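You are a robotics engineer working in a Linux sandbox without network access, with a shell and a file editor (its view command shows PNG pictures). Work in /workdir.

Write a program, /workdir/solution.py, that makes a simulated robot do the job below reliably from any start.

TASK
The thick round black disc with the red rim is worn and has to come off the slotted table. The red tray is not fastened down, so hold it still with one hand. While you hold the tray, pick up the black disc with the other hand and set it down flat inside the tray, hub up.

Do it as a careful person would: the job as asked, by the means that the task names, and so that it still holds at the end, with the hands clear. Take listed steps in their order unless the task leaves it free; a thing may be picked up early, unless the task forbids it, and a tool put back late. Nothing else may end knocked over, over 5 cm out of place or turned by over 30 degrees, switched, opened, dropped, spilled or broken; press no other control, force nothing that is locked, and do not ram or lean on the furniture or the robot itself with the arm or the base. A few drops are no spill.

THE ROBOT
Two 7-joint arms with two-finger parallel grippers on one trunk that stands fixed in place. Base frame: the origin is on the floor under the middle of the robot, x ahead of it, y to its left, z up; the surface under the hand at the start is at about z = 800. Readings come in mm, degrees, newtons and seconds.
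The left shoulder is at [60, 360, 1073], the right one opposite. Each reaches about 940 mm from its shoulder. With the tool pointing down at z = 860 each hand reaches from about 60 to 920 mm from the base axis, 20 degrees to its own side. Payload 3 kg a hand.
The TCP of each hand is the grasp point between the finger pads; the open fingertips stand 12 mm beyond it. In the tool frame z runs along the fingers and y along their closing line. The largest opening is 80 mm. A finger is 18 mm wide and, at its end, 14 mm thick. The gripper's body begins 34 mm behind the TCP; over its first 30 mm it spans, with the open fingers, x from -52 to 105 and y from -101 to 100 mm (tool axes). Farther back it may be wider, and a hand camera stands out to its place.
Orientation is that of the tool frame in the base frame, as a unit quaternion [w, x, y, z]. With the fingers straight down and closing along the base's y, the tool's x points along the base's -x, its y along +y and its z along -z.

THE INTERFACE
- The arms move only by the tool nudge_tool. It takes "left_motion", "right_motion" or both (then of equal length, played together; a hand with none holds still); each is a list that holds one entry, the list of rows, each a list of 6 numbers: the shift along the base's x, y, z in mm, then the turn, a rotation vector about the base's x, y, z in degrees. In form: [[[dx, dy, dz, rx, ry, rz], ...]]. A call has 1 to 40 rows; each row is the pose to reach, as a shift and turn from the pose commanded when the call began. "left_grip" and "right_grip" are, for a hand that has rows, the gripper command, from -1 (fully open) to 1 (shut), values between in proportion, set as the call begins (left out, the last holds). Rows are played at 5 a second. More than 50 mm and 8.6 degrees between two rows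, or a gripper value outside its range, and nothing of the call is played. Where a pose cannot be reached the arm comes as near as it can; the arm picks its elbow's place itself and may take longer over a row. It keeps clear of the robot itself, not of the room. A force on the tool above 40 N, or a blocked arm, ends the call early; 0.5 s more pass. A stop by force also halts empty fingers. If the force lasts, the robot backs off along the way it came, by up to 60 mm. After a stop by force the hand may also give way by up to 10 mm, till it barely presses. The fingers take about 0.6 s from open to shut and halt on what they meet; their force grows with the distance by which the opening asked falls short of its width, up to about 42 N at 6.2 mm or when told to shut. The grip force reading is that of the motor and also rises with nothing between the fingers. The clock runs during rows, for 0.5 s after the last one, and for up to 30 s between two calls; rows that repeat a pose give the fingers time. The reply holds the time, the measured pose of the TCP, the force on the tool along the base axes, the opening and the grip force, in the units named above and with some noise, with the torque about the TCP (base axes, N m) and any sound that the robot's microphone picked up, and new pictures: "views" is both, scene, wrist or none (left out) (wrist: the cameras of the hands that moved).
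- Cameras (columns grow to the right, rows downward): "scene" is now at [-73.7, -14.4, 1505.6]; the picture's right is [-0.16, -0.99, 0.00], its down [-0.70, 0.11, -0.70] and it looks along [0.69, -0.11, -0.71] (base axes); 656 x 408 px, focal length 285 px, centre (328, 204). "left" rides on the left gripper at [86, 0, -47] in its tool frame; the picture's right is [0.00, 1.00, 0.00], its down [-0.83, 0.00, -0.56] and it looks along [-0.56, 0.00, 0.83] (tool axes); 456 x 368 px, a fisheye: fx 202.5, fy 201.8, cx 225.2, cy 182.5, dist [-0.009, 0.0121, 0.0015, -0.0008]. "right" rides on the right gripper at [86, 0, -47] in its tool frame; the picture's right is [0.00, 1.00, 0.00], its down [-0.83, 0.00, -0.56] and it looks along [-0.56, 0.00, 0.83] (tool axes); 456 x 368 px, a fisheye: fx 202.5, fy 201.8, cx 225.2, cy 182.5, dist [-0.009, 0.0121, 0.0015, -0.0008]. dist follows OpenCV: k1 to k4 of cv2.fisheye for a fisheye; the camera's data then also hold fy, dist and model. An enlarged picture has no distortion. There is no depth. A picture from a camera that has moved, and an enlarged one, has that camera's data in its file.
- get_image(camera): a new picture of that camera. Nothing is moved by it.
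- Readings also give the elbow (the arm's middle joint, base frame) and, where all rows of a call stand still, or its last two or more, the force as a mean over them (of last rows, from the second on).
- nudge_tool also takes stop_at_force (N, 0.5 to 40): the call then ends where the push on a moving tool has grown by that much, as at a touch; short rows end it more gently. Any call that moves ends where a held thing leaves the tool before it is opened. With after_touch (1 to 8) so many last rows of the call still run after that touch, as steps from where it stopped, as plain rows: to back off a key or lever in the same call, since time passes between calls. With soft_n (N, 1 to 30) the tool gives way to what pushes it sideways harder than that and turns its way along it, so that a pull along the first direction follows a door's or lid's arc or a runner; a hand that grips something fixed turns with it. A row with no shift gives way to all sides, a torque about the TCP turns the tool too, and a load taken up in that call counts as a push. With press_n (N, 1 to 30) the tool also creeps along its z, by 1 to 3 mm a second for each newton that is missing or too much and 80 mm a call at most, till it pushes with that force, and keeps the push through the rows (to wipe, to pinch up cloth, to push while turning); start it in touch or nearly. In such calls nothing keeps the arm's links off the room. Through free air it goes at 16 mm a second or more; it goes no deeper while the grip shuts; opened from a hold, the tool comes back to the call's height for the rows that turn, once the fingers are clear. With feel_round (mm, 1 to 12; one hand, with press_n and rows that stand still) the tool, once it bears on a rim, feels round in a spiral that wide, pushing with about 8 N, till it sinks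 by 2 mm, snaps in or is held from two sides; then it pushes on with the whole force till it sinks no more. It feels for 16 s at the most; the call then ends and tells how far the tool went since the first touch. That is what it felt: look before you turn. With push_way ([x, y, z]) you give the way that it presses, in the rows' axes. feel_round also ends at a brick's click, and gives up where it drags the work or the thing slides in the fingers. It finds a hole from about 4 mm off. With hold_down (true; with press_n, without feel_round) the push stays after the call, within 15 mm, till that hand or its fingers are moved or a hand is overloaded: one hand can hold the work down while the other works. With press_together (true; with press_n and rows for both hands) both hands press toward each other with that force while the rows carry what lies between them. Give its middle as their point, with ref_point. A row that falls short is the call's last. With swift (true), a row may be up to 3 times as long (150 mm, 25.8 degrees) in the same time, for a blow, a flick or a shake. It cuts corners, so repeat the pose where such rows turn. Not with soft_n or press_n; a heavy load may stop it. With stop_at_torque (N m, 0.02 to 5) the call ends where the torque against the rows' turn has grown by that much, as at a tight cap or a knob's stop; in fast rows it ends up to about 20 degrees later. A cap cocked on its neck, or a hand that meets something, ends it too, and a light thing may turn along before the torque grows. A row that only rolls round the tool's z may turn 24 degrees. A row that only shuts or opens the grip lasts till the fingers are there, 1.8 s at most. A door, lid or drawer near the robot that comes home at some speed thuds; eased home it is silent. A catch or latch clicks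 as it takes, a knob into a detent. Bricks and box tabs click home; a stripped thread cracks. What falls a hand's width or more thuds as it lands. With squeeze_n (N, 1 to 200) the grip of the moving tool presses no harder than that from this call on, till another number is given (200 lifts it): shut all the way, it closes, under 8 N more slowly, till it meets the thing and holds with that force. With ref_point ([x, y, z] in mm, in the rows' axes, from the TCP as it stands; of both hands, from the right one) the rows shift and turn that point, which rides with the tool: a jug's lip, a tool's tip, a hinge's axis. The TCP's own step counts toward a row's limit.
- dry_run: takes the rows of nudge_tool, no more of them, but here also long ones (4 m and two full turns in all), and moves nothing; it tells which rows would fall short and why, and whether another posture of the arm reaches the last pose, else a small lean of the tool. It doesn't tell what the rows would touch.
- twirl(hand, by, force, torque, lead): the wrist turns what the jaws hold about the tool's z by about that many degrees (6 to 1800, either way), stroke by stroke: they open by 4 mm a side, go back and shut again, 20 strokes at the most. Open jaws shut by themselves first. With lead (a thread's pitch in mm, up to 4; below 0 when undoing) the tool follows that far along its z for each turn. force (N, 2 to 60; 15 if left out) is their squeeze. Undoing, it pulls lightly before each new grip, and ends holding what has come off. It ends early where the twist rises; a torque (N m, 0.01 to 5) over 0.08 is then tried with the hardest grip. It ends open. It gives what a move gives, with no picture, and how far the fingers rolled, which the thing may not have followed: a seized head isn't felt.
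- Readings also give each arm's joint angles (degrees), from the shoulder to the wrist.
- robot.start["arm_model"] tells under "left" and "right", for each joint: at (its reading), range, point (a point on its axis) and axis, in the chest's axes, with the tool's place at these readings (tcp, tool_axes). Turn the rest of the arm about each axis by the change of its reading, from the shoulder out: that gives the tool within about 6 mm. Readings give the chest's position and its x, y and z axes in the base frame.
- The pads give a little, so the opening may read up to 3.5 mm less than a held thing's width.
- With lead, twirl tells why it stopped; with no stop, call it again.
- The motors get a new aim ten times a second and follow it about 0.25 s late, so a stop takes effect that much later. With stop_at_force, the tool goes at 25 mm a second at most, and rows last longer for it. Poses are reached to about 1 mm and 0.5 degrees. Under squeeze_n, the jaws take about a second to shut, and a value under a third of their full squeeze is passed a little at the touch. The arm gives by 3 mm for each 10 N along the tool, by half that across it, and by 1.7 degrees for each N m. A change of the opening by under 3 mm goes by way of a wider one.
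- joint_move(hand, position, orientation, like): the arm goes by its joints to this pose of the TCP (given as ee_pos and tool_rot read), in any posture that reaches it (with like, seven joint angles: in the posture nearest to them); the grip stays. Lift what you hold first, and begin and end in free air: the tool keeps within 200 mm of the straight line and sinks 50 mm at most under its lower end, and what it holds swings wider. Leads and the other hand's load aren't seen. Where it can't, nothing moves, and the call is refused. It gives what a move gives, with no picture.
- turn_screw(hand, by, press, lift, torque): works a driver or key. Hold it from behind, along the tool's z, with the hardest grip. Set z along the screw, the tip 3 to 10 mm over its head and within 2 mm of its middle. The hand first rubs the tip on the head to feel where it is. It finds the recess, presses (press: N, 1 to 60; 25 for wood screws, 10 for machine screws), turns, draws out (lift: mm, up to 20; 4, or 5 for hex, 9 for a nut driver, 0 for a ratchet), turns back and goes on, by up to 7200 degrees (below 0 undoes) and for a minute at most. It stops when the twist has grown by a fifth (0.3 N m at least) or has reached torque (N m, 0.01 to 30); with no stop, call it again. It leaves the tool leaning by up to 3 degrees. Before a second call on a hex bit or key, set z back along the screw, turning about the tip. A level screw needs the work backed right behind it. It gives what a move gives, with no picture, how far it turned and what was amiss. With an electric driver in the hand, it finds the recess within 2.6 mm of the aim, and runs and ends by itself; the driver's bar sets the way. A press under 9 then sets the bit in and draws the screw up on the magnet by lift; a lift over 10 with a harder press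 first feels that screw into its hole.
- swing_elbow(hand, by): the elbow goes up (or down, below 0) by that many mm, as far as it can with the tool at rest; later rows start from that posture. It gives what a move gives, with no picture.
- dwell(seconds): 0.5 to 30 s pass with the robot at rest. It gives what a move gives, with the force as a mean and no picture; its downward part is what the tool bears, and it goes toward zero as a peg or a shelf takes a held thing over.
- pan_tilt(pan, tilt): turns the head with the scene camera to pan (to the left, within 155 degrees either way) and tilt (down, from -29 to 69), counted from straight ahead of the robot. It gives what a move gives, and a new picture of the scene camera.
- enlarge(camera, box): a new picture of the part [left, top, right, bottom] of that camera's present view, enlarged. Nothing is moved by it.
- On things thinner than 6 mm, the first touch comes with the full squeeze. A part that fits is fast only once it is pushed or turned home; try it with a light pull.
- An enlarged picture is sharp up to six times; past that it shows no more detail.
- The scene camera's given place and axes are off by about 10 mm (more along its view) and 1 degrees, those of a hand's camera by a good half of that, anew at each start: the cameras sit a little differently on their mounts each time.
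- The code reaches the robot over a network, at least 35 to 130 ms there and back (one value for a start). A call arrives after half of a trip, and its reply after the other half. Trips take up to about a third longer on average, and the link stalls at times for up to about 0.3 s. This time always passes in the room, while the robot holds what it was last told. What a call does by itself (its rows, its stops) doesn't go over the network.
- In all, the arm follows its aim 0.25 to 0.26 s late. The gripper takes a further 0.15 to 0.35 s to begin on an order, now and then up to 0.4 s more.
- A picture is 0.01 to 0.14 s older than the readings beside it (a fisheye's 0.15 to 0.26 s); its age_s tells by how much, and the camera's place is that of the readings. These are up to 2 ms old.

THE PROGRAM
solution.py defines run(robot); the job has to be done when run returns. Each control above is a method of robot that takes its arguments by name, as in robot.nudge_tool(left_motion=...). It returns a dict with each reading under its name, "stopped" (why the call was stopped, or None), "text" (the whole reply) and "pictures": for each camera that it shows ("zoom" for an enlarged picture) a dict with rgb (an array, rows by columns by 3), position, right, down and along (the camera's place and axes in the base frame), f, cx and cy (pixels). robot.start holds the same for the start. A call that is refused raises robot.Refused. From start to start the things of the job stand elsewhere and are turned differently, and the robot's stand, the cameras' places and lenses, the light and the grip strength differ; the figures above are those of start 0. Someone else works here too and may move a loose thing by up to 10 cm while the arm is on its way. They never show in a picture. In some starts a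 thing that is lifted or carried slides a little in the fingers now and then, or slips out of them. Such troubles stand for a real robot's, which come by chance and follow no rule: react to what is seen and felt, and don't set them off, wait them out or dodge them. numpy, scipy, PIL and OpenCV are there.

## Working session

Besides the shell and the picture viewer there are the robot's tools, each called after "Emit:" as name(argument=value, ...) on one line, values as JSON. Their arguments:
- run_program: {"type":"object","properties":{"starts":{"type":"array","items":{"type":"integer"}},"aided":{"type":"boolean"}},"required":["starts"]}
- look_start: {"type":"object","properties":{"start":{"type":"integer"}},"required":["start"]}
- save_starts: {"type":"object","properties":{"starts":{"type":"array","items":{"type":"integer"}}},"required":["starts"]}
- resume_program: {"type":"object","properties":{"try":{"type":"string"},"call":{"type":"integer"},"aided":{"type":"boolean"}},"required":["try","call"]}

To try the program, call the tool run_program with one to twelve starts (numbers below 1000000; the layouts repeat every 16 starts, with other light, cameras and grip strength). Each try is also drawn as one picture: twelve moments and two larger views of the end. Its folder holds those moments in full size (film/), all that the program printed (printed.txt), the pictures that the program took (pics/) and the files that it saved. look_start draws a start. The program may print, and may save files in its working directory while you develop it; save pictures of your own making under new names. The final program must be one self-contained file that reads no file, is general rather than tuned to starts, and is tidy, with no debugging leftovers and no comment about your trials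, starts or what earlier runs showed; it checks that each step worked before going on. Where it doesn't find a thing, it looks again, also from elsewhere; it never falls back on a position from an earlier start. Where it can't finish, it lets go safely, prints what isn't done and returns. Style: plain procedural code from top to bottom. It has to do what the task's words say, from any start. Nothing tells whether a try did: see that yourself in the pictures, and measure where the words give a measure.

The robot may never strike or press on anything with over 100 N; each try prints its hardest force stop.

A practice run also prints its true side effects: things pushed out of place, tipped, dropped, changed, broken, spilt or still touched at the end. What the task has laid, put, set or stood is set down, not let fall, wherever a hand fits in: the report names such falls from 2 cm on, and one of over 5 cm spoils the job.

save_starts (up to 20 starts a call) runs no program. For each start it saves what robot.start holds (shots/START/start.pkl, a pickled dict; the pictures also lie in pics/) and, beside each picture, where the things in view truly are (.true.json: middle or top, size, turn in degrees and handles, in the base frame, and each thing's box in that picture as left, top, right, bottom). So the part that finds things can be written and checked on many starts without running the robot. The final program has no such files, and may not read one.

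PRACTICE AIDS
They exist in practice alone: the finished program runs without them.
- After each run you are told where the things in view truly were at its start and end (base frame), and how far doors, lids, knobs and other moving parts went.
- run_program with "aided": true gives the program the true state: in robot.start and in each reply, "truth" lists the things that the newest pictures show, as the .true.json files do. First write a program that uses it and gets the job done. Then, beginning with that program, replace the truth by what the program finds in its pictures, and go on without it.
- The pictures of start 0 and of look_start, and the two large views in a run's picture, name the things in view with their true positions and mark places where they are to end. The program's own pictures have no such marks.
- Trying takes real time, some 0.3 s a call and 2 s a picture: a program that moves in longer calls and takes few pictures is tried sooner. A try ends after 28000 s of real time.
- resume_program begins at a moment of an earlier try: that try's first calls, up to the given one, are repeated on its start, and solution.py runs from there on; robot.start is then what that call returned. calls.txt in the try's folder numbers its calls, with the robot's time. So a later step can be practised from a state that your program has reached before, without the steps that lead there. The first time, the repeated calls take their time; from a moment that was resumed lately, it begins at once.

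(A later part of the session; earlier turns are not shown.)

```bash
cd /workdir && cp main.py solution.py && cat solution.py
```

```text
"""Hold the red tray with the left hand and set the black disc into it with the right hand.

Lengths are in mm, angles in degrees, places in the base frame.
A disc pose is (x, y, z of its underside). A tray pose is (x, y, z of its rim, heading), the
heading being the direction across the tray from the table's side to the open side.
A mount is the error of a hand camera's given place and axes (shift, rotation vector).
"""
import cv2
import numpy as np
from scipy.optimize import least_squares
from scipy.spatial.transform import Rotation

TABLE_Z = 800.0
RIGHT_SHOULDER = np.array([60.0, -360.0, 1073.0])
LEAST_YAW = {"left": -180.0, "right": -90.0}   # each wrist turns through 360 degrees from here
UP = np.array([0.0, 0.0, 1.0])

# The disc: radius and height of its lower edge, its upper edge and the washer on its hub.
DISC_FOOT, DISC_EDGE, DISC_WASHER = (74.8, 1.5), (72.2, 16.5), (12.4, 31.3)
DISC_BACK, HUB_MIDDLE, HUB_WIDTH = 17.0, 24.0, 54.0

# The tray: half its outer length and width, its depth, the height and thickness of its walls.
TRAY_HALF = np.array([198.8, 148.5])
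TRAY_DEPTH, WALL_HEIGHT, WALL_WIDTH = 70.0, 65.0, 18.0

# The clamp at the table's edge: the height of its blue jaw and of its top, and the boxes that its
# body and its front plate fill, from the jaw (least and most along, least and most across).
JAW_Z, CLAMP_TOP = TABLE_Z + 70.0, TABLE_Z + 93.0
CLAMP_BOXES = [(-60, 65, -82, 42), (-108, 125, 0, 42)]
TABLE_EDGE = 32.0   # across, from the jaw

# How far the fingers reach beyond the TCP; points under the gripper's body and camera (tool frame).
FINGERTIP = 12.0
HAND_POINTS = np.array([(x, y, -34.0) for x in (-45, 0, 35) for y in range(-100, 101, 25)]
                       + [(x, y, -34.0) for x in (70, 105) for y in (-30, 0, 30)])

# Views of the tray that calibrate the left camera (along, across, twist of the hand, lean).
TRAY_VIEWS = [(-65, 40, -90, 0), (75, 40, -270, 0), (0, 20, -180, 25)]
HOLD_SPOT = (190.0, 100.0)   # on the left end wall, near the open corner (along, across)
TRAY_SPOTS = [(-52, 45), (-68, 45), (-55, 0)]   # for the disc (along, twist of the hand)
CARRY_Z = CLAMP_TOP + 72.0   # at this TCP height the disc clears the clamp
PARKING = np.array([520.0, -330.0, TABLE_Z + 250])
TRAY_TRIES, DISC_TRIES = 6, 16
MOUNT_SPREAD = [4.0, 4.0, 12.0, 0.6, 0.6, 0.6]

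# Places from which a hand's camera searches for a thing that is not in view.
LEFT_LOOKOUTS = [(520, 100, 1100), (650, 150, 1080), (420, 0, 1100), (500, 300, 1100)]
RIGHT_LOOKOUTS = [(620, -380, 1080), (760, -280, 1050), (720, -540, 1050), (450, -420, 1080)]


# ---------------------------------------------------------------- cameras

def eye(pic, mount):
    """The camera's place and axes, corrected by its mount."""
    axes = np.array([pic["right"], pic["down"], pic["along"]], float)
    turn = Rotation.from_rotvec(mount[3:], degrees=True).as_matrix()
    return np.asarray(pic["position"]) + mount[:3] @ axes, turn @ axes


def colours_at(pic, mount, points):
    """The colours at a 2-D array of points; NaN where out of view or behind the own fingers."""
    place, axes = eye(pic, mount)
    x, y, z = np.moveaxis((points - place) @ axes.T, -1, 0)
    if pic.get("model") == "fisheye":
        off = np.hypot(x, y) + 1e-9
        angle = np.arctan2(off, z)
        scale = angle * np.polyval([*pic["dist"][::-1], 1.0], angle ** 2) / off
        low = np.degrees(np.arctan2(y, z))
        hidden = (angle > 1.05) | (low > 35) | ((low > 14) & (np.abs(x) > 0.25 * np.hypot(y, z)))
    else:
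        scale, hidden = 1.0 / np.maximum(z, 1.0), z < 1.0
    cols = (pic["cx"] + pic["f"] * x * scale).astype(np.float32)
    rows = (pic["cy"] + pic.get("fy", pic["f"]) * y * scale).astype(np.float32)
    height, width = pic["rgb"].shape[:2]
    colours = cv2.remap(pic["rgb"].astype(np.float32), cols, rows, cv2.INTER_LINEAR)
    colours[hidden | (cols < 1) | (cols > width - 2) | (rows < 1) | (rows > height - 2)] = np.nan
    return colours


def plan_view(pic, mount, level, cell):
    """The picture as seen from above on a level plane in front of the robot, and that grid."""
    xs, ys = np.meshgrid(np.arange(150, 1200, cell), np.arange(-900, 650, cell), indexing="ij")
    grid = np.dstack([xs, ys, np.full(xs.shape, level)])
    return colours_at(pic, mount, grid), grid


def brightness(colours):
    """The red channel: high on both the table and the tray, low on the disc."""
    return colours[..., 0]


def paleness(colours):
    """Low on the red tray, near zero on everything grey."""
    return (colours[..., 1] + colours[..., 2]) / 2 - colours[..., 0]


def trace(pic, mount, points, normals, shade, reach):
    """Near each point, the steepest rise of the shade along the normal, as a camera ray.

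    Also tells which points are in view and at which of them an edge was found.
    """
    steps = np.linspace(-reach, reach, 41)
    values = shade(colours_at(pic, mount, points[:, None] + steps[:, None] * normals[:, None]))
    seen = np.isfinite(values).all(axis=1)
    values = cv2.GaussianBlur(np.nan_to_num(values), (9, 1), 1.5)
    rise = values[:, 4:] - values[:, :-4]
    best = rise.argmax(axis=1)
    found = seen & (np.ptp(values, axis=1) > 12) & (best > 0) & (best < rise.shape[1] - 1)
    place, axes = eye(pic, mount)
    return (points + steps[best + 2, None] * normals - place) @ axes.T, seen, found


def misses(pic, mount, outline, pose, rays):
    """How far each traced ray passes from its place on the outline."""
    place, axes = eye(pic, mount)
    points, normals = outline(pose, place)
    rays = rays @ axes
    hits = place + rays * ((points[:, 2] - place[2]) / rays[:, 2])[:, None]
    return ((hits - points) * normals).sum(axis=1) / np.linalg.norm(normals, axis=1)


def fit(pics, guesses, mount, outline, shade, spread, pose=None, reaches=(22, 12, 6, 5)):
    """Fit one pose to the edges in the pictures, starting from a guess for each picture.

    Several pictures, taken with the hand turned differently, also give the mount. spread says
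    how far each number may be from the expected pose. Returns the pose, the mount and, for
    each picture, which outline points are in view and which of them lie on an edge.
    """
    expected = np.r_[guesses[0] if pose is None else pose, mount]
    leeway = np.r_[spread, MOUNT_SPREAD if len(pics) > 1 else np.zeros(6)]
    free = leeway > 0
    change = np.zeros(free.sum())

    def unpack(change):
        values = expected.copy()
        values[free] += change * leeway[free]
        return values[:-6], values[-6:]

    def errors(change):
        pose, mount = unpack(change)
        off = np.concatenate([misses(pic, mount, outline, pose, rays)[found]
                              for pic, (rays, _, found) in zip(pics, traces)])
        damped = np.sign(off) * np.sqrt(np.log1p((off / (reach / 5)) ** 2)) * reach / 5
        return np.r_[1.2 * damped, change]

    for reach in reaches:
        traces = [trace(pic, mount, *outline(guess, eye(pic, mount)[0]), shade, reach)
                  for pic, guess in zip(pics, guesses)]
        change = least_squares(errors, change, max_nfev=25).x
        pose, mount = unpack(change)
        guesses = [pose] * len(pics)
    marks = [(seen, found & (np.abs(misses(pic, mount, outline, pose, rays)) < 2.0))
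             for pic, (rays, seen, found) in zip(pics, traces)]
    return pose, mount, marks


def borne_out(mark, part=slice(None), share=0.6, least=12):
    """Whether enough of the visible points in this part of an outline lie on an edge."""
    seen, on_edge = mark
    return on_edge[part].sum() >= max(least, share * seen[part].sum())


# ---------------------------------------------------------------- the tray

def tray_axes(tray):
    """Unit vectors along the tray (to the left) and across it (to the open side)."""
    sin, cos = np.sin(np.radians(tray[3])), np.cos(np.radians(tray[3]))
    return np.array([[sin, -cos, 0.0], [cos, sin, 0.0]])


def on_tray(tray, along, across, above):
    return tray[:3] + np.array([along, across]) @ tray_axes(tray) + above * UP


def tray_outline(tray, place):
    """30 points on each of the left end, the open side and the right end, with their normals.

    The fourth side lies under the table. A wall seen from outside ends at its foot.
    """
    length, width = TRAY_HALF
    ends, side = np.linspace(-85, width - 22, 30), np.linspace(22 - length, length - 22, 30)
    flat = np.vstack([np.c_[np.full(30, length), ends], np.c_[side, np.full(30, width)],
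                      np.c_[np.full(30, -length), ends]])
    points = tray[:3] + flat @ tray_axes(tray)
    normals = np.repeat([[1, 0], [0, 1], [-1, 0]], 30, axis=0) @ tray_axes(tray)
    points[((place - points) * normals).sum(axis=1) > 0, 2] -= WALL_HEIGHT
    return points, normals


def rough_tray(pic, mount):
    """A rough tray pose from the largest red patch, or None."""
    level = TABLE_Z - 50
    colours, grid = plan_view(pic, mount, level, 4.0)
    red = (-paleness(colours) > 0.45 * brightness(colours)) & (brightness(colours) > 40)
    red = cv2.morphologyEx(red.astype(np.uint8), cv2.MORPH_OPEN, np.ones((5, 5), np.uint8))
    count, labels, stats, _ = cv2.connectedComponentsWithStats(red)
    if count < 2:
        return None
    patch = grid[labels == 1 + stats[1:, cv2.CC_STAT_AREA].argmax()][:, :2]
    if len(patch) * 4.0 ** 2 < TRAY_HALF.prod():
        return None
    centre, sides, angle = cv2.minAreaRect(patch.astype(np.float32))
    tray = np.array([*centre, level, angle + (90 if sides[0] > sides[1] else 0)])
    if tray_axes(tray)[1, :2] @ centre > 0:
        tray[3] += 180
    tray[3] %= 360
    return tray


def tray_fits(mark):
    """Whether the left end and the open side are both where the pose puts them."""
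    return borne_out(mark, slice(0, 30), least=6) and borne_out(mark, slice(30, 60), least=6)


def spot_tray(pic, mount):
    """The pose of the tray in a picture from above it, or None."""
    guess = rough_tray(pic, mount)
    if guess is None:
        return None
    tray, _, marks = fit([pic], [guess], mount, tray_outline, paleness, [30, 30, 20, 5],
                         reaches=(35, 15, 6, 5))
    return tray if tray_fits(marks[0]) else None


def spot_jaw(pics, mount, tray):
    """The place of the clamp's blue jaw, or None."""
    places = []
    for pic in pics:
        colours, grid = plan_view(pic, mount, JAW_Z, 4.0)
        blue = colours[..., 2] > 1.4 * colours[..., 0] + 10
        blue &= np.linalg.norm(grid - tray[:3], axis=2) < 380
        if blue.sum() > 150:
            places.append(np.median(grid[blue], axis=0))
    return np.mean(places, axis=0) if places else None


# ---------------------------------------------------------------- the disc

def ring(count):
    angles = np.linspace(0, 2 * np.pi, count, endpoint=False)
    return np.c_[np.cos(angles), np.sin(angles), np.zeros(count)]


def disc_outline(pose, place):
    """72 points on the disc's silhouette, then 24 round its washer; normals point to the light.

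    The pose's last two numbers tilt the disc about its hub.
    """
    out, small = ring(72), ring(24)
    tilt = Rotation.from_rotvec([*pose[3:], 0], degrees=True)
    foot, edge, washer = (
        pose[:3] + HUB_MIDDLE * UP + tilt.apply(radius * ways + (height - HUB_MIDDLE) * UP)
        for (radius, height), ways in ((DISC_FOOT, out), (DISC_EDGE, out), (DISC_WASHER, small)))
    slopes = [((p - place) * out).sum(axis=1) / (place[2] - p[:, 2]) for p in (foot, edge)]
    silhouette = np.where((slopes[0] > slopes[1])[:, None], foot, edge)
    return np.vstack([silhouette, washer]), np.vstack([out, -0.4 * small])


def disc_fits(mark):
    """Whether the silhouette and the washer both agree with a disc that lies hub up.

    Before a dark background less of the silhouette shows; then the washer has to be plain.
    """
    return any(borne_out(mark, slice(0, 72), outer, 20) and borne_out(mark, slice(72, 96), *inner)
               for outer, inner in ((0.55, (0.4, 0)), (0.42, (0.8, 12))))


def fit_disc(pic, mount, guess, spread, reaches):
    """The place of a disc that lies about level and about where guessed, or None."""
    for tilt in (0, 4):
        pose, _, marks = fit([pic], [np.r_[guess, 0, 0]], mount, disc_outline, brightness,
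                             [*spread, tilt, tilt], reaches=reaches)
        if disc_fits(marks[0]):
            return pose[:3]
    return None


def spot_disc(pic, mount, level):
    """The pose of the disc on a surface at this level, or None: a dark round patch that fits."""
    cell = 4.0
    colours, grid = plan_view(pic, mount, level + DISC_BACK, cell)
    light = cv2.GaussianBlur(np.log(brightness(colours) + 10), (3, 3), 0)
    contrast = []
    for way in ring(24)[:, :2]:
        near, mid, far = (np.roll(light, -np.round(way * r / cell).astype(int), (0, 1))
                          for r in (35, 60, 98))
        contrast.append(np.clip((far - np.maximum(near, mid)) / 0.6, 0, 1))
    score = np.nansum(contrast, axis=0) / np.maximum(np.isfinite(contrast).sum(axis=0), 18)
    score = cv2.GaussianBlur(score, (7, 7), 0)
    washers, _ = plan_view(pic, mount, level + DISC_WASHER[1], cell)
    washers = cv2.GaussianBlur(np.nan_to_num(washers.min(axis=2)), (0, 0), 8 / cell)
    spread = [30, 30, 2 if mount.any() else 15]
    for _ in range(3):
        best = np.unravel_index(score.argmax(), score.shape)
        if score[best] < 0.35:
            break
        distance = np.linalg.norm(grid - grid[best], axis=2)
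        middle = np.unravel_index((washers * (distance < 30)).argmax(), score.shape)
        disc = fit_disc(pic, mount, grid[middle] - DISC_BACK * UP, spread, (16, 9, 6, 5))
        if disc is not None:
            return disc
        score[distance < 50] = 0
    return None


# ---------------------------------------------------------------- moving

def attitude(yaw, lean):
    """Fingers down, turned by yaw about the vertical; a lean raises the camera's side."""
    return Rotation.from_euler("ZY", [yaw, 180 + lean], degrees=True)


def at_height(place, height):
    return np.array([place[0], place[1], height])


def tcp(now, hand):
    return np.array(now[hand + "_ee_pos"], float)


def tool_attitude(now, hand):
    return Rotation.from_quat(np.roll(now[hand + "_tool_rot"], -1))


def move(robot, now, hand, place, angles=None, step=35.0, via=(), **options):
    """Move a hand by straight legs to a place and a (yaw, lean). Returns whether it got there."""
    held = tool_attitude(now, hand)
    axes = held.as_matrix()
    least = LEAST_YAW[hand]
    yaw = (np.degrees(np.arctan2(-axes[0, 1], axes[1, 1])) - least) % 360 + least
    first = np.array([yaw, np.degrees(np.arcsin(axes[2, 0]))])
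    turn = np.zeros(2) if angles is None else np.asarray(angles) - first
    corners = np.array([tcp(now, hand), *via, place]) - tcp(now, hand)
    way = np.r_[0, np.cumsum(np.linalg.norm(np.diff(corners, axis=0), axis=1))]
    count = int(min(38, 1 + max(way[-1] / step, np.linalg.norm(turn) / 7.5)))
< truncated lines 337-354 >
...cture from there."""
    move(robot, now, hand, np.asarray(place, float), angles, views="wrist")
    return now["pictures"][hand]


def set_grip(robot, now, hand, grip, **options):
    """Open (-1) or shut (1) the fingers, with the hand at rest."""
    now.update(robot.nudge_tool(**{hand + "_motion": [[[0.0] * 6] * 6], hand + "_grip": grip},
                                **options))


def holds(now, hand, width):
    return abs(now[hand + "_opening"] - width) < 6 and now[hand + "_finger_force"] > 5


def in_reach(place, yaw, lean):
    """Whether the right arm gets its TCP there without being fully stretched."""
    fingers = attitude(yaw, lean).apply(UP)
    back = RIGHT_SHOULDER - (place - 207 * fingers)
    along = back @ fingers
    return np.hypot(along, np.linalg.norm(back - along * fingers) - 88) < 705


def drawn_in(place, yaw, lean):
    """The place, moved towards the right shoulder till it is in reach."""
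    way = (RIGHT_SHOULDER - place) * [1, 1, 0]
    for part in np.linspace(0, 0.5, 41):
        if in_reach(place + part * way, yaw, lean):
            break
    return place + part * way


def hover(robot, now, place, angles, **options):
    """Bring the right hand as near to a place as it reaches; it turns first and leans after."""
    if angles[1] > 0:
        move(robot, now, "right", drawn_in(place, angles[0], 0), (angles[0], 0))
    return move(robot, now, "right", drawn_in(place, *angles), angles, **options)


# ---------------------------------------------------------------- holding the tray

def find_tray(robot, now):
    """A rough pose of the tray, from the pictures at hand or else from the lookouts."""
    for pic in now["pictures"].values():
        tray = rough_tray(pic, np.zeros(6))
        if tray is not None:
            return tray
    for place in LEFT_LOOKOUTS:
        tray = rough_tray(look(robot, now, "left", place, (0, 0)), np.zeros(6))
        if tray is not None:
            return tray
    return None


def measure_tray(robot, now, tray):
    """The tray's pose, the clamp's jaw and the left camera's mount from several views, or None."""
    pics, guesses = [], []
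    for along, across, twist, lean in TRAY_VIEWS:
        place = at_height(on_tray(tray, along, across, 0), TABLE_Z + 240)
        pics.append(look(robot, now, "left", place, (tray[3] + twist, lean)))
        tray = spot_tray(pics[-1], np.zeros(6))
        if tray is None:
            return None
        guesses.append(tray)
    tray, mount, marks = fit(pics, guesses, np.zeros(6), tray_outline, paleness, [30, 30, 30, 5])
    jaw = spot_jaw(pics, mount, tray)
    if jaw is None or not all(tray_fits(mark) for mark in marks):
        return None
    return tray, jaw, mount


def grip_tray(robot, now, tray, mount):
    """Pinch the tray's left end wall. Returns the pose of the held tray, or None."""
    angles = (tray[3] - 180, 0)
    move(robot, now, "left", on_tray(tray, *HOLD_SPOT, 200), angles, left_grip=-1)
    pic = look(robot, now, "left", on_tray(tray, *HOLD_SPOT, 55), angles)
    tray, _, marks = fit([pic], [tray], mount, tray_outline, paleness, [5, 5, 0, 0.3],
                         reaches=(12, 6, 5))
    if not tray_fits(marks[0]):
        return None
    if not move(robot, now, "left", on_tray(tray, *HOLD_SPOT, -9), angles, stop_at_force=4):
        return None
    set_grip(robot, now, "left", 1, squeeze_n=30, views="wrist")
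    _, _, marks = fit([now["pictures"]["left"]], [tray], mount, tray_outline, paleness,
                      [2, 2, 0, 0], reaches=(10,))
    in_place = borne_out(marks[0], slice(30, 60), least=4)
    return tray if in_place and holds(now, "left", WALL_WIDTH) else None


def release_tray(robot, now):
    set_grip(robot, now, "left", -1)
    rise(robot, now, "left", TABLE_Z + 200)


def hold_tray(robot, now):
    """Find the tray and take hold of it. Returns what measure_tray does, or None."""
    for _ in range(TRAY_TRIES):
        rough = find_tray(robot, now)
        if rough is None:
            return None
        measured = measure_tray(robot, now, rough)
        if measured is None:
            continue
        tray, jaw, mount = measured
        tray = grip_tray(robot, now, tray, mount)
        if tray is not None:
            return tray, jaw, mount
        release_tray(robot, now)
        look(robot, now, "left", LEFT_LOOKOUTS[0], (0, 0))
    return None


# ---------------------------------------------------------------- moving the disc

def inside(tray, disc):
    """Whether a disc with this pose lies on the tray's floor."""
    offset = disc - on_tray(tray, 0, 0, -TRAY_DEPTH)
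    return abs(offset[2]) < 15 and (np.abs(tray_axes(tray) @ offset) < TRAY_HALF - 85).all()


def room(tray, jaw, place, angles):
    """The gap between the right gripper's body at this TCP pose and the things around it."""
    points = place + attitude(*angles).apply(HAND_POINTS)
    along, across = tray_axes(tray) @ (points - tray[:3]).T
    jaw_along, jaw_across = tray_axes(tray) @ (jaw - tray[:3])
    gaps = [np.max([jaw_along + box[0] - along, along - jaw_along - box[1],
                    jaw_across + box[2] - across, across - jaw_across - box[3],
                    points[:, 2] - CLAMP_TOP], axis=0) for box in CLAMP_BOXES]
    if place[2] < TABLE_Z:
        length, width = TRAY_HALF - WALL_WIDTH
        gaps += [across - jaw_across - TABLE_EDGE, length - np.abs(along), width - across,
                 np.maximum(HOLD_SPOT[0] - 110 - along, HOLD_SPOT[1] - 50 - across)]
    return np.min(gaps)


def grip_angles(disc, tray, jaw):
    """The (yaw, lean) pairs that reach the hub and leave room for the hand, best first."""
    hub, rated = disc + 30 * UP, []
    for twist in np.arange(-202.5, 113, 22.5):
        yaw = tray[3] + twist
        leans = [lean for lean in range(0, 41, 5)
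                 if in_reach(hub, yaw, lean) and in_reach(hub + 45 * UP, yaw, lean)]
        if leans and LEAST_YAW["right"] + 10 < yaw < LEAST_YAW["right"] + 350:
            gap = room(tray, jaw, hub, (yaw, leans[0]))
            if gap > -5:
                rated.append((leans[0] - min(gap, 30) + abs(twist - 20) / 20, (yaw, leans[0])))
    return [angles for _, angles in sorted(rated)]


def clamp_middle(tray, jaw):
    return jaw - 20 * tray_axes(tray)[1]


def supported(disc, tray, jaw):
    """Whether a disc with this pose lies on the table, in the tray or on top of the clamp."""
    on_clamp = np.linalg.norm((disc - clamp_middle(tray, jaw))[:2]) < 105
    return inside(tray, disc) or abs(disc[2] - (CLAMP_TOP if on_clamp else TABLE_Z)) < 40


def find_disc(robot, now, mount, tray, jaw):
    """The disc, from where the hand is or else from the lookouts, or None."""
    views = [(tcp(now, "right"), None),
             *[(place, (0, 0)) for place in RIGHT_LOOKOUTS],
             (at_height(jaw, CLAMP_TOP + 140), (tray[3], 0)),
             (on_tray(tray, -70, 20, 260), (0, 0))]
    for place, angles in views:
        pic = look(robot, now, "right", place, angles)
        for level in (TABLE_Z, tray[2] - TRAY_DEPTH, CLAMP_TOP):
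            disc = spot_disc(pic, mount, level)
            if disc is not None and supported(disc, tray, jaw):
                return disc
    return None


def calibrate_right(robot, now, disc, angles):
    """The disc's pose on the table and the right camera's mount from two views, or None."""
    pics, guesses = [], []
    for view in ((angles[0] - 140 if angles[0] > 60 else angles[0] + 140, 0), angles):
        if not hover(robot, now, at_height(disc, CARRY_Z), view, views="wrist"):
            return None
        pics.append(now["pictures"]["right"])
        disc = spot_disc(pics[-1], np.zeros(6), TABLE_Z)
        if disc is None:
            return None
        guesses.append(np.r_[disc, 0, 0])
    pose, mount, marks = fit(pics, guesses, np.zeros(6), disc_outline, brightness,
                             [30, 30, 2, 0, 0], pose=np.r_[disc[:2], TABLE_Z, 0, 0])
    return (pose[:3], mount) if all(disc_fits(mark) for mark in marks) else None


def follow_disc(pic, mount, disc):
    """The disc's pose brought up to date, or None if it is no longer about there."""
    return fit_disc(pic, mount, disc, [10, 10, 3], (15, 8, 5))


def grip_disc(robot, now, disc, mount, angles, slack):
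    """Take the disc by its hub, the fingertips on its back or no more than slack above it.

    Returns the pose of the held disc, or None.
    """
    above = at_height(disc, max(CARRY_Z, disc[2] + 100))
    rise(robot, now, "right", above[2])
    if not (hover(robot, now, above, angles, right_grip=-1)
            and move(robot, now, "right", disc + 75 * UP, angles, stop_at_force=4, views="wrist")):
        return None
    disc = follow_disc(now["pictures"]["right"], mount, disc)
    if disc is None or not move(robot, now, "right", disc + 62 * UP, angles, stop_at_force=4):
        return None
    move(robot, now, "right", disc + 18 * UP, angles, step=3, stop_at_force=3, views="wrist")
    touch = tcp(now, "right")
    disc = follow_disc(now["pictures"]["right"], mount, disc)
    if disc is None or np.linalg.norm((disc - touch)[:2]) > 6:
        return None
    if touch[2] > disc[2] + DISC_BACK + FINGERTIP + angles[1] / 10 + slack:
        return None
    move(robot, now, "right", at_height(disc, touch[2] + 0.7), angles)
    set_grip(robot, now, "right", 1)
    return disc if holds(now, "right", HUB_WIDTH) else None


def set_down(robot, now, spot, angles):
    """Lower the held disc till it rests with the TCP at about this spot. True if it does."""
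    move(robot, now, "right", spot - 20 * UP, angles, step=3, stop_at_force=5)
    return (bool(now["stopped"]) and holds(now, "right", HUB_WIDTH)
            and abs(tcp(now, "right")[2] - spot[2]) < 16)


def place_in_tray(robot, now, tray, jaw, height, lean):
    """Carry the lifted disc over the clamp and set it on the tray's floor. True if it is there.

    height is that of the TCP above the disc's underside.
    """
    front = tray_axes(tray)[1] @ (jaw - tray[:3]) + CLAMP_BOXES[0][3]
    across = (front + TRAY_HALF[1] - WALL_WIDTH) / 2 - 4
    via = [at_height(clamp_middle(tray, jaw), CARRY_Z)]
    for along, twist in TRAY_SPOTS:
        spot, angles = on_tray(tray, along, across, height - TRAY_DEPTH), (tray[3] + twist, lean)
        care = {} if room(tray, jaw, spot + 45 * UP, angles) > 5 else {"stop_at_force": 5}
        if (move(robot, now, "right", at_height(spot, CARRY_Z), angles, step=45, via=via)
                and move(robot, now, "right", spot + 45 * UP, angles, step=30, **care)
                and set_down(robot, now, spot, angles)):
            return True
        if not holds(now, "right", HUB_WIDTH):
            break
        rise(robot, now, "right", CARRY_Z)
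        via = []
    return False


def carry_disc(robot, now, tray, jaw, disc, angles):
    """Lift the gripped disc and set it down in the tray. True if it is there.

    If it slides in the fingers, or finds no rest in the tray, it is brought back.
    """
    start, opening = tcp(now, "right"), now["right_opening"]
    if inside(tray, disc):
        move(robot, now, "right", start + 15 * UP, angles, step=10)
        return holds(now, "right", HUB_WIDTH) and set_down(robot, now, start, angles)
    above = drawn_in(at_height(start, max(CARRY_Z, start[2] + 30)), *angles)
    lifted = at_height(start, min(above[2], start[2] + 45))
    firm = (move(robot, now, "right", above, angles, step=20, via=[lifted])
            and abs(now["right_opening"] - opening) < 0.6)
    if firm and place_in_tray(robot, now, tray, jaw, start[2] - disc[2], angles[1]):
        return True
    if holds(now, "right", HUB_WIDTH):
        move(robot, now, "right", lifted, angles, via=[above])
    return False


def lower_disc(robot, now):
    """If the disc is still held, lower it till it rests on what is below."""
    while holds(now, "right", HUB_WIDTH) and tcp(now, "right")[2] > TABLE_Z - 100:
        if not move(robot, now, "right", tcp(now, "right") - 70 * UP, step=3, stop_at_force=5):
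            break


def release_disc(robot, now):
    set_grip(robot, now, "right", -1)
    rise(robot, now, "right", max(CARRY_Z, tcp(now, "right")[2] + 40))


def move_disc(robot, now, tray, jaw):
    """Get the disc into the held tray. Returns what went wrong, or None."""
    mount, placed, failed, unseen = np.zeros(6), False, 0, 0
    for _ in range(DISC_TRIES):
        disc = find_disc(robot, now, mount, tray, jaw)
        unseen = unseen + 1 if disc is None else 0
        if unseen == 2:
            return "no disc lying flat and hub up was found"
        if disc is None:
            continue
        if placed and inside(tray, disc):
            return None
        if not holds(now, "left", WALL_WIDTH):
            return "the hold on the tray was lost"
        choices = grip_angles(disc, tray, jaw)
        if inside(tray, disc) and failed >= min(4, 2 * len(choices)):
            return "the disc fell into the tray; it lies flat there, but was not set down"
        if not choices:
            return "the disc lies where the hand cannot get at it"
        angles = choices[failed % len(choices)]
        if abs(disc[2] - TABLE_Z) < 40 and (failed >= 3 or not mount.any()):
            disc, mount = calibrate_right(robot, now, disc, angles) or (disc, mount)
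        slack = min(3 + 2 * failed, 9)
        disc = grip_disc(robot, now, disc, mount, angles, slack) if mount.any() else None
        failed = failed + 1 if disc is None else 0
        placed = disc is not None and carry_disc(robot, now, tray, jaw, disc, angles)
        if not placed:
            lower_disc(robot, now)
        if disc is not None and not holds(now, "right", HUB_WIDTH):
            print("The disc slipped out of the fingers.")
        release_disc(robot, now)
    return None if placed else "the disc could not be moved into the held tray"


def do_job(robot, now):
    """Returns what went wrong, or None."""
    held = hold_tray(robot, now)
    if held is None:
        return "the tray could not be found and held, so the disc was left alone"
    tray, jaw, left_mount = held
    trouble = move_disc(robot, now, tray, jaw)
    move(robot, now, "right", PARKING, (90, 0))
    release_tray(robot, now)
    if trouble is not None:
        return trouble
    for along in (0, -60):
        pic = look(robot, now, "left", on_tray(tray, along, 60, 250))
        disc = spot_disc(pic, left_mount, tray[2] - TRAY_DEPTH)
        if disc is not None and inside(tray, disc):
            return None
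    return "the last look did not show the disc flat in the tray"


def run(robot):
    now = dict(robot.start)
    try:
        trouble = do_job(robot, now)
    except robot.Refused as refusal:
        trouble = f"a move was refused ({refusal})"
        lower_disc(robot, now)
        release_disc(robot, now)
        release_tray(robot, now)
    print(f"Not done: {trouble}." if trouble else "Done: the disc lies in the tray, hub up.")
```

```bash
cd /workdir && sed -n 325,362p solution.py
```

```text
def move(robot, now, hand, place, angles=None, step=35.0, via=(), **options):
    """Move a hand by straight legs to a place and a (yaw, lean). Returns whether it got there."""
    held = tool_attitude(now, hand)
    axes = held.as_matrix()
    least = LEAST_YAW[hand]
    yaw = (np.degrees(np.arctan2(-axes[0, 1], axes[1, 1])) - least) % 360 + least
    first = np.array([yaw, np.degrees(np.arcsin(axes[2, 0]))])
    turn = np.zeros(2) if angles is None else np.asarray(angles) - first
    corners = np.array([tcp(now, hand), *via, place]) - tcp(now, hand)
    way = np.r_[0, np.cumsum(np.linalg.norm(np.diff(corners, axis=0), axis=1))]
    count = int(min(38, 1 + max(way[-1] / step, np.linalg.norm(turn) / 7.5)))
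    rows = []
    for part in np.r_[np.arange(1, count + 1) / count, 1, 1]:
        shift = [np.interp(part * way[-1], way, values) for values in corners.T]
        spin = (attitude(*(first + part * turn)) * held.inv()).as_rotvec(degrees=True)
        rows.append(np.r_[shift, spin].tolist())
    now.update(robot.nudge_tool(**{hand + "_motion": [rows]}, **options))
    askew = np.degrees((attitude(*(first + turn)) * tool_attitude(now, hand).inv()).magnitude())
    return not now["stopped"] and np.linalg.norm(tcp(now, hand) - place) < 8 and askew < 4


def rise(robot, now, hand, height, step=25.0):
    """Go straight up to this height, unless the hand is above it already."""
    lack = height - tcp(now, hand)[2]
    return lack < 5 or move(robot, now, hand, tcp(now, hand) + lack * UP, step=step)


def look(robot, now, hand, place, angles=None):
    """Move a hand and return its camera's picture from there."""
    move(robot, now, hand, np.asarray(place, float), angles, views="wrist")
    return now["pictures"][hand]


def set_grip(robot, now, hand, grip, **options):
    """Open (-1) or shut (1) the fingers, with the hand at rest."""
    now.update(robot.nudge_tool(**{hand + "_motion": [[[0.0] * 6] * 6], hand + "_grip": grip},
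                                **options))
```

Emit:
run_program(starts=[112,113,114,115,116,117,118,119,120,121,122,127])

```text
start 112: the program ran to its end; ended at 232 s after 98 calls; force stops 1, the hardest at 40 N; side effects: none; picture: runs/014_start112/film.png
truly, at the start (base frame, mm): red tray middle [649.0, -19.0, 717.0], turned 137.0 degrees; round black disc middle [640.0, -503.0, 821.0], turned -140.0 degrees; red tray top [649.0, -19.0, 684.0], turned 137.0 degrees; blue clamp jaw middle [715.0, -149.0, 867.0], slid to 0.0 (shut 0.0, open 5.0); worn sanding disc middle [640.0, -503.0, 800.0], turned -95.0 degrees
truly, at the end (base frame, mm): red tray middle [650.0, -17.0, 717.0], turned 137.0 degrees; round black disc middle [604.0, -47.0, 705.0], turned -122.0 degrees; red tray top [650.0, -17.0, 684.0], turned 137.0 degrees; blue clamp jaw middle [715.0, -149.0, 867.0], slid to 0.0 (shut 0.0, open 5.0); grey stacking crate middle [650.0, -18.0, 570.0], turned 137.0 degrees
truly, parts that move: blue clamp jaw slides from 0 (shut) to 5 (open) mm: 0 at the start, 0 to 0 on the way, 0 at the end
The disc slipped out of the fingers.
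The disc slipped out of the fingers.
The disc slipped out of the fingers.
The disc slipped out of the fingers.
The disc slipped out of the fingers.
The disc slipped out of the fingers.
The disc slipped out of the fingers.
Done: the disc lies in the tray, hub up.

start 113: the program ran to its end; ended at 78 s after 27 calls; force stops 0; side effects: none; picture: runs/014_start113/film.png
truly, at the start (base frame, mm): red tray middle [578.0, 52.0, 717.0], turned 137.0 degrees; round black disc middle [698.0, -278.0, 821.0], turned 18.0 degrees; red tray top [578.0, 52.0, 684.0], turned 137.0 degrees; blue clamp jaw middle [644.0, -78.0, 867.0], slid to 0.0 (shut 0.0, open 5.0)
truly, at the end (base frame, mm): red tray middle [578.0, 52.0, 717.0], turned 137.0 degrees; round black disc middle [532.0, 24.0, 705.0], turned 64.0 degrees; red tray top [578.0, 52.0, 684.0], turned 137.0 degrees; blue clamp jaw middle [644.0, -78.0, 867.0], slid to 0.0 (shut 0.0, open 5.0); grey stacking crate middle [579.0, 51.0, 570.0], turned 137.0 degrees
truly, parts that move: blue clamp jaw slides from 0 (shut) to 5 (open) mm: 0 at the start, 0 to 0 on the way, 0 at the end
Done: the disc lies in the tray, hub up.

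start 114: the program ran to its end; ended at 139 s after 57 calls; force stops 0; side effects: none; picture: runs/014_start114/film.png
truly, at the start (base frame, mm): red tray middle [649.0, 52.0, 717.0], turned 137.0 degrees; round black disc middle [751.0, -409.0, 821.0], turned 24.0 degrees; red tray top [649.0, 52.0, 684.0], turned 137.0 degrees; worn sanding disc middle [751.0, -409.0, 800.0], turned 69.0 degrees; blue clamp jaw middle [715.0, -78.0, 867.0], slid to 0.0 (shut 0.0, open 5.0)
truly, at the end (base frame, mm): red tray middle [651.0, 54.0, 717.0], turned 137.0 degrees; round black disc middle [610.0, 22.0, 705.0], turned 47.0 degrees; red tray top [651.0, 54.0, 684.0], turned 137.0 degrees; blue clamp jaw middle [715.0, -78.0, 867.0], slid to 0.0 (shut 0.0, open 5.0); grey stacking crate middle [650.0, 52.0, 570.0], turned 137.0 degrees
truly, parts that move: blue clamp jaw slides from 0 (shut) to 5 (open) mm: 0 at the start, 0 to 0 on the way, 0 at the end
The disc slipped out of the fingers.
The disc slipped out of the fingers.
The disc slipped out of the fingers.
Done: the disc lies in the tray, hub up.

start 115: the program ran to its end; ended at 141 s after 58 calls; force stops 0; side effects: none; picture: runs/014_start115/film.png
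truly, at the start (base frame, mm): red tray middle [614.0, 16.0, 717.0], turned 137.0 degrees; round black disc middle [820.0, -262.0, 821.0], turned -30.0 degrees; red tray top [614.0, 16.0, 684.0], turned 137.0 degrees; blue clamp jaw middle [679.0, -113.0, 867.0], slid to 0.0 (shut 0.0, open 5.0); worn sanding disc middle [820.0, -262.0, 800.0], turned 15.0 degrees
truly, at the end (base frame, mm): red tray middle [614.0, 17.0, 717.0], turned 137.0 degrees; round black disc middle [570.0, -15.0, 705.0], turned 27.0 degrees; red tray top [614.0, 17.0, 684.0], turned 137.0 degrees; blue clamp jaw middle [679.0, -113.0, 867.0], slid to 0.0 (shut 0.0, open 5.0)
truly, parts that move: blue clamp jaw slides from 0 (shut) to 5 (open) mm: 0 at the start, 0 to 0 on the way, 0 at the end; magazine lid turns from 0 (shut) to 97 (open) degrees: -0 at the start, -0 to -0 on the way, -0 at the end
The disc slipped out of the fingers.
The disc slipped out of the fingers.
Done: the disc lies in the tray, hub up.

start 116: the program ran to its end; ended at 76 s after 27 calls; force stops 0; side effects: none; picture: runs/014_start116/film.png
truly, at the start (base frame, mm): red tray middle [614.0, 87.0, 717.0], turned 137.0 degrees; round black disc middle [723.0, -257.0, 821.0], turned -29.0 degrees; red tray top [614.0, 87.0, 684.0], turned 137.0 degrees; blue clamp jaw middle [679.0, -43.0, 867.0], slid to 0.0 (shut 0.0, open 5.0); worn sanding disc middle [723.0, -257.0, 800.0], turned 16.0 degrees
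truly, at the end (base frame, mm): red tray middle [615.0, 88.0, 717.0], turned 137.0 degrees; round black disc middle [574.0, 56.0, 705.0], turned 14.0 degrees; red tray top [615.0, 88.0, 684.0], turned 137.0 degrees; blue clamp jaw middle [679.0, -43.0, 867.0], slid to 0.0 (shut 0.0, open 5.0); grey stacking crate middle [615.0, 87.0, 570.0], turned 137.0 degrees
truly, parts that move: blue clamp jaw slides from 0 (shut) to 5 (open) mm: 0 at the start, 0 to 0 on the way, 0 at the end
Done: the disc lies in the tray, hub up.

start 117: the program ran to its end; ended at 87 s after 28 calls; force stops 0; side effects: none; picture: runs/014_start117/film.png
truly, at the start (base frame, mm): red tray middle [578.0, 52.0, 717.0], turned 137.0 degrees; round black disc middle [821.0, -545.0, 821.0], turned -1.0 degrees; red tray top [578.0, 52.0, 684.0], turned 137.0 degrees; blue clamp jaw middle [644.0, -78.0, 867.0], slid to 0.0 (shut 0.0, open 5.0)
truly, at the end (base frame, mm): red tray middle [579.0, 53.0, 717.0], turned 137.0 degrees; round black disc middle [535.0, 21.0, 705.0], turned 21.0 degrees; red tray top [579.0, 53.0, 684.0], turned 137.0 degrees; blue clamp jaw middle [644.0, -78.0, 867.0], slid to 0.0 (shut 0.0, open 5.0); grey stacking crate middle [579.0, 51.0, 570.0], turned 137.0 degrees
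truly, parts that move: blue clamp jaw slides from 0 (shut) to 5 (open) mm: 0 at the start, 0 to 0 on the way, 0 at the end; magazine lid turns from 0 (shut) to 97 (open) degrees: -0 at the start, -0 to -0 on the way, -0 at the end
Done: the disc lies in the tray, hub up.

start 118: the program ran to its end; ended at 81 s after 28 calls; force stops 0; side effects: none; picture: runs/014_start118/film.png
truly, at the start (base frame, mm): red tray middle [578.0, 52.0, 717.0], turned 137.0 degrees; round black disc middle [805.0, -324.0, 821.0], turned -115.0 degrees; red tray top [578.0, 52.0, 684.0], turned 137.0 degrees; blue clamp jaw middle [644.0, -78.0, 867.0], slid to 0.0 (shut 0.0, open 5.0)
truly, at the end (base frame, mm): red tray middle [578.0, 52.0, 717.0], turned 137.0 degrees; round black disc middle [536.0, 23.0, 705.0], turned -93.0 degrees; red tray top [578.0, 52.0, 684.0], turned 137.0 degrees; blue clamp jaw middle [644.0, -78.0, 867.0], slid to 0.0 (shut 0.0, open 5.0); grey stacking crate middle [579.0, 51.0, 570.0], turned 137.0 degrees
truly, parts that move: blue clamp jaw slides from 0 (shut) to 5 (open) mm: 0 at the start, 0 to 0 on the way, 0 at the end; magazine lid turns from 0 (shut) to 97 (open) degrees: -0 at the start, -0 to -0 on the way, -0 at the end
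Done: the disc lies in the tray, hub up.

start 119: the program ran to its end; ended at 78 s after 27 calls; force stops 0; side effects: none; picture: runs/014_start119/film.png
truly, at the start (base frame, mm): red tray middle [614.0, 16.0, 717.0], turned 137.0 degrees; round black disc middle [806.0, -447.0, 821.0], turned -32.0 degrees; red tray top [614.0, 16.0, 684.0], turned 137.0 degrees; blue clamp jaw middle [679.0, -113.0, 867.0], slid to 0.0 (shut 0.0, open 5.0); worn sanding disc middle [806.0, -447.0, 800.0], turned 13.0 degrees
truly, at the end (base frame, mm): red tray middle [615.0, 19.0, 717.0], turned 137.0 degrees; round black disc middle [573.0, -10.0, 705.0], turned -9.0 degrees; red tray top [615.0, 19.0, 684.0], turned 137.0 degrees; blue clamp jaw middle [679.0, -113.0, 867.0], slid to 0.0 (shut 0.0, open 5.0); grey stacking crate middle [615.0, 17.0, 570.0], turned 137.0 degrees
truly, parts that move: blue clamp jaw slides from 0 (shut) to 5 (open) mm: 0 at the start, 0 to 0 on the way, 0 at the end; magazine lid turns from 0 (shut) to 97 (open) degrees: -0 at the start, -0 to -0 on the way, -0 at the end
Done: the disc lies in the tray, hub up.

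start 120: the program ran to its end; ended at 146 s after 57 calls; force stops 0; side effects: none; picture: runs/014_start120/film.png
truly, at the start (base frame, mm): red tray middle [578.0, 52.0, 717.0], turned 137.0 degrees; round black disc middle [728.0, -257.0, 821.0], turned -165.0 degrees; red tray top [578.0, 52.0, 684.0], turned 137.0 degrees; blue clamp jaw middle [644.0, -78.0, 867.0], slid to 0.0 (shut 0.0, open 5.0)
truly, at the end (base frame, mm): red tray middle [580.0, 53.0, 717.0], turned 137.0 degrees; round black disc middle [541.0, 24.0, 705.0], turned -122.0 degrees; red tray top [580.0, 53.0, 684.0], turned 137.0 degrees; blue clamp jaw middle [644.0, -78.0, 867.0], slid to 0.0 (shut 0.0, open 5.0); grey stacking crate middle [579.0, 51.0, 570.0], turned 137.0 degrees
truly, parts that move: blue clamp jaw slides from 0 (shut) to 5 (open) mm: 0 at the start, 0 to 0 on the way, 0 at the end
The disc slipped out of the fingers.
The disc slipped out of the fingers.
The disc slipped out of the fingers.
Done: the disc lies in the tray, hub up.

start 121: the program ran to its end; ended at 77 s after 27 calls; force stops 0; side effects: none; picture: runs/014_start121/film.png
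truly, at the start (base frame, mm): red tray middle [614.0, 87.0, 717.0], turned 137.0 degrees; round black disc middle [802.0, -290.0, 821.0], turned 156.0 degrees; red tray top [614.0, 87.0, 684.0], turned 137.0 degrees; blue clamp jaw middle [679.0, -43.0, 867.0], slid to 0.0 (shut 0.0, open 5.0); worn sanding disc middle [802.0, -290.0, 800.0], turned -159.0 degrees
truly, at the end (base frame, mm): red tray middle [614.0, 87.0, 717.0], turned 137.0 degrees; round black disc middle [574.0, 59.0, 705.0], turned 178.0 degrees; red tray top [614.0, 87.0, 684.0], turned 137.0 degrees; blue clamp jaw middle [679.0, -43.0, 867.0], slid to 0.0 (shut 0.0, open 5.0); grey stacking crate middle [614.0, 87.0, 570.0], turned 137.0 degrees
truly, parts that move: blue clamp jaw slides from 0 (shut) to 5 (open) mm: 0 at the start, 0 to 0 on the way, 0 at the end; magazine lid turns from 0 (shut) to 97 (open) degrees: -0 at the start, -0 to -0 on the way, -0 at the end
Done: the disc lies in the tray, hub up.

start 122: the program ran to its end; ended at 78 s after 27 calls; force stops 0; side effects: none; picture: runs/014_start122/film.png
truly, at the start (base frame, mm): red tray middle [614.0, 16.0, 717.0], turned 137.0 degrees; round black disc middle [701.0, -492.0, 821.0], turned -129.0 degrees; red tray top [614.0, 16.0, 684.0], turned 137.0 degrees; worn sanding disc middle [701.0, -492.0, 800.0], turned -84.0 degrees; blue clamp jaw middle [679.0, -113.0, 867.0], slid to 0.0 (shut 0.0, open 5.0)
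truly, at the end (base frame, mm): red tray middle [614.0, 17.0, 717.0], turned 137.0 degrees; round black disc middle [569.0, -15.0, 705.0], turned -104.0 degrees; red tray top [614.0, 17.0, 684.0], turned 137.0 degrees; blue clamp jaw middle [679.0, -113.0, 867.0], slid to 0.0 (shut 0.0, open 5.0); grey stacking crate middle [614.0, 16.0, 570.0], turned 137.0 degrees
truly, parts that move: blue clamp jaw slides from 0 (shut) to 5 (open) mm: 0 at the start, 0 to 0 on the way, 0 at the end
Done: the disc lies in the tray, hub up.

start 127: the program ran to its end; ended at 85 s after 29 calls; force stops 0; side effects: none; picture: runs/014_start127/film.png
truly, at the start (base frame, mm): red tray middle [614.0, 16.0, 717.0], turned 137.0 degrees; round black disc middle [936.0, -361.0, 821.0], turned 20.0 degrees; red tray top [614.0, 16.0, 684.0], turned 137.0 degrees; blue clamp jaw middle [679.0, -113.0, 867.0], slid to 0.0 (shut 0.0, open 5.0); worn sanding disc middle [935.0, -361.0, 800.0], turned 65.0 degrees
truly, at the end (base frame, mm): red tray middle [615.0, 18.0, 717.0], turned 137.0 degrees; round black disc middle [574.0, -11.0, 705.0], turned 43.0 degrees; red tray top [615.0, 18.0, 684.0], turned 137.0 degrees; blue clamp jaw middle [679.0, -113.0, 867.0], slid to 0.0 (shut 0.0, open 5.0); grey stacking crate middle [614.0, 16.0, 570.0], turned 137.0 degrees
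truly, parts that move: blue clamp jaw slides from 0 (shut) to 5 (open) mm: 0 at the start, 0 to 0 on the way, 0 at the end; magazine lid turns from 0 (shut) to 97 (open) degrees: -0 at the start, -0 to -0 on the way, -0 at the end
Done: the disc lies in the tray, hub up.
```

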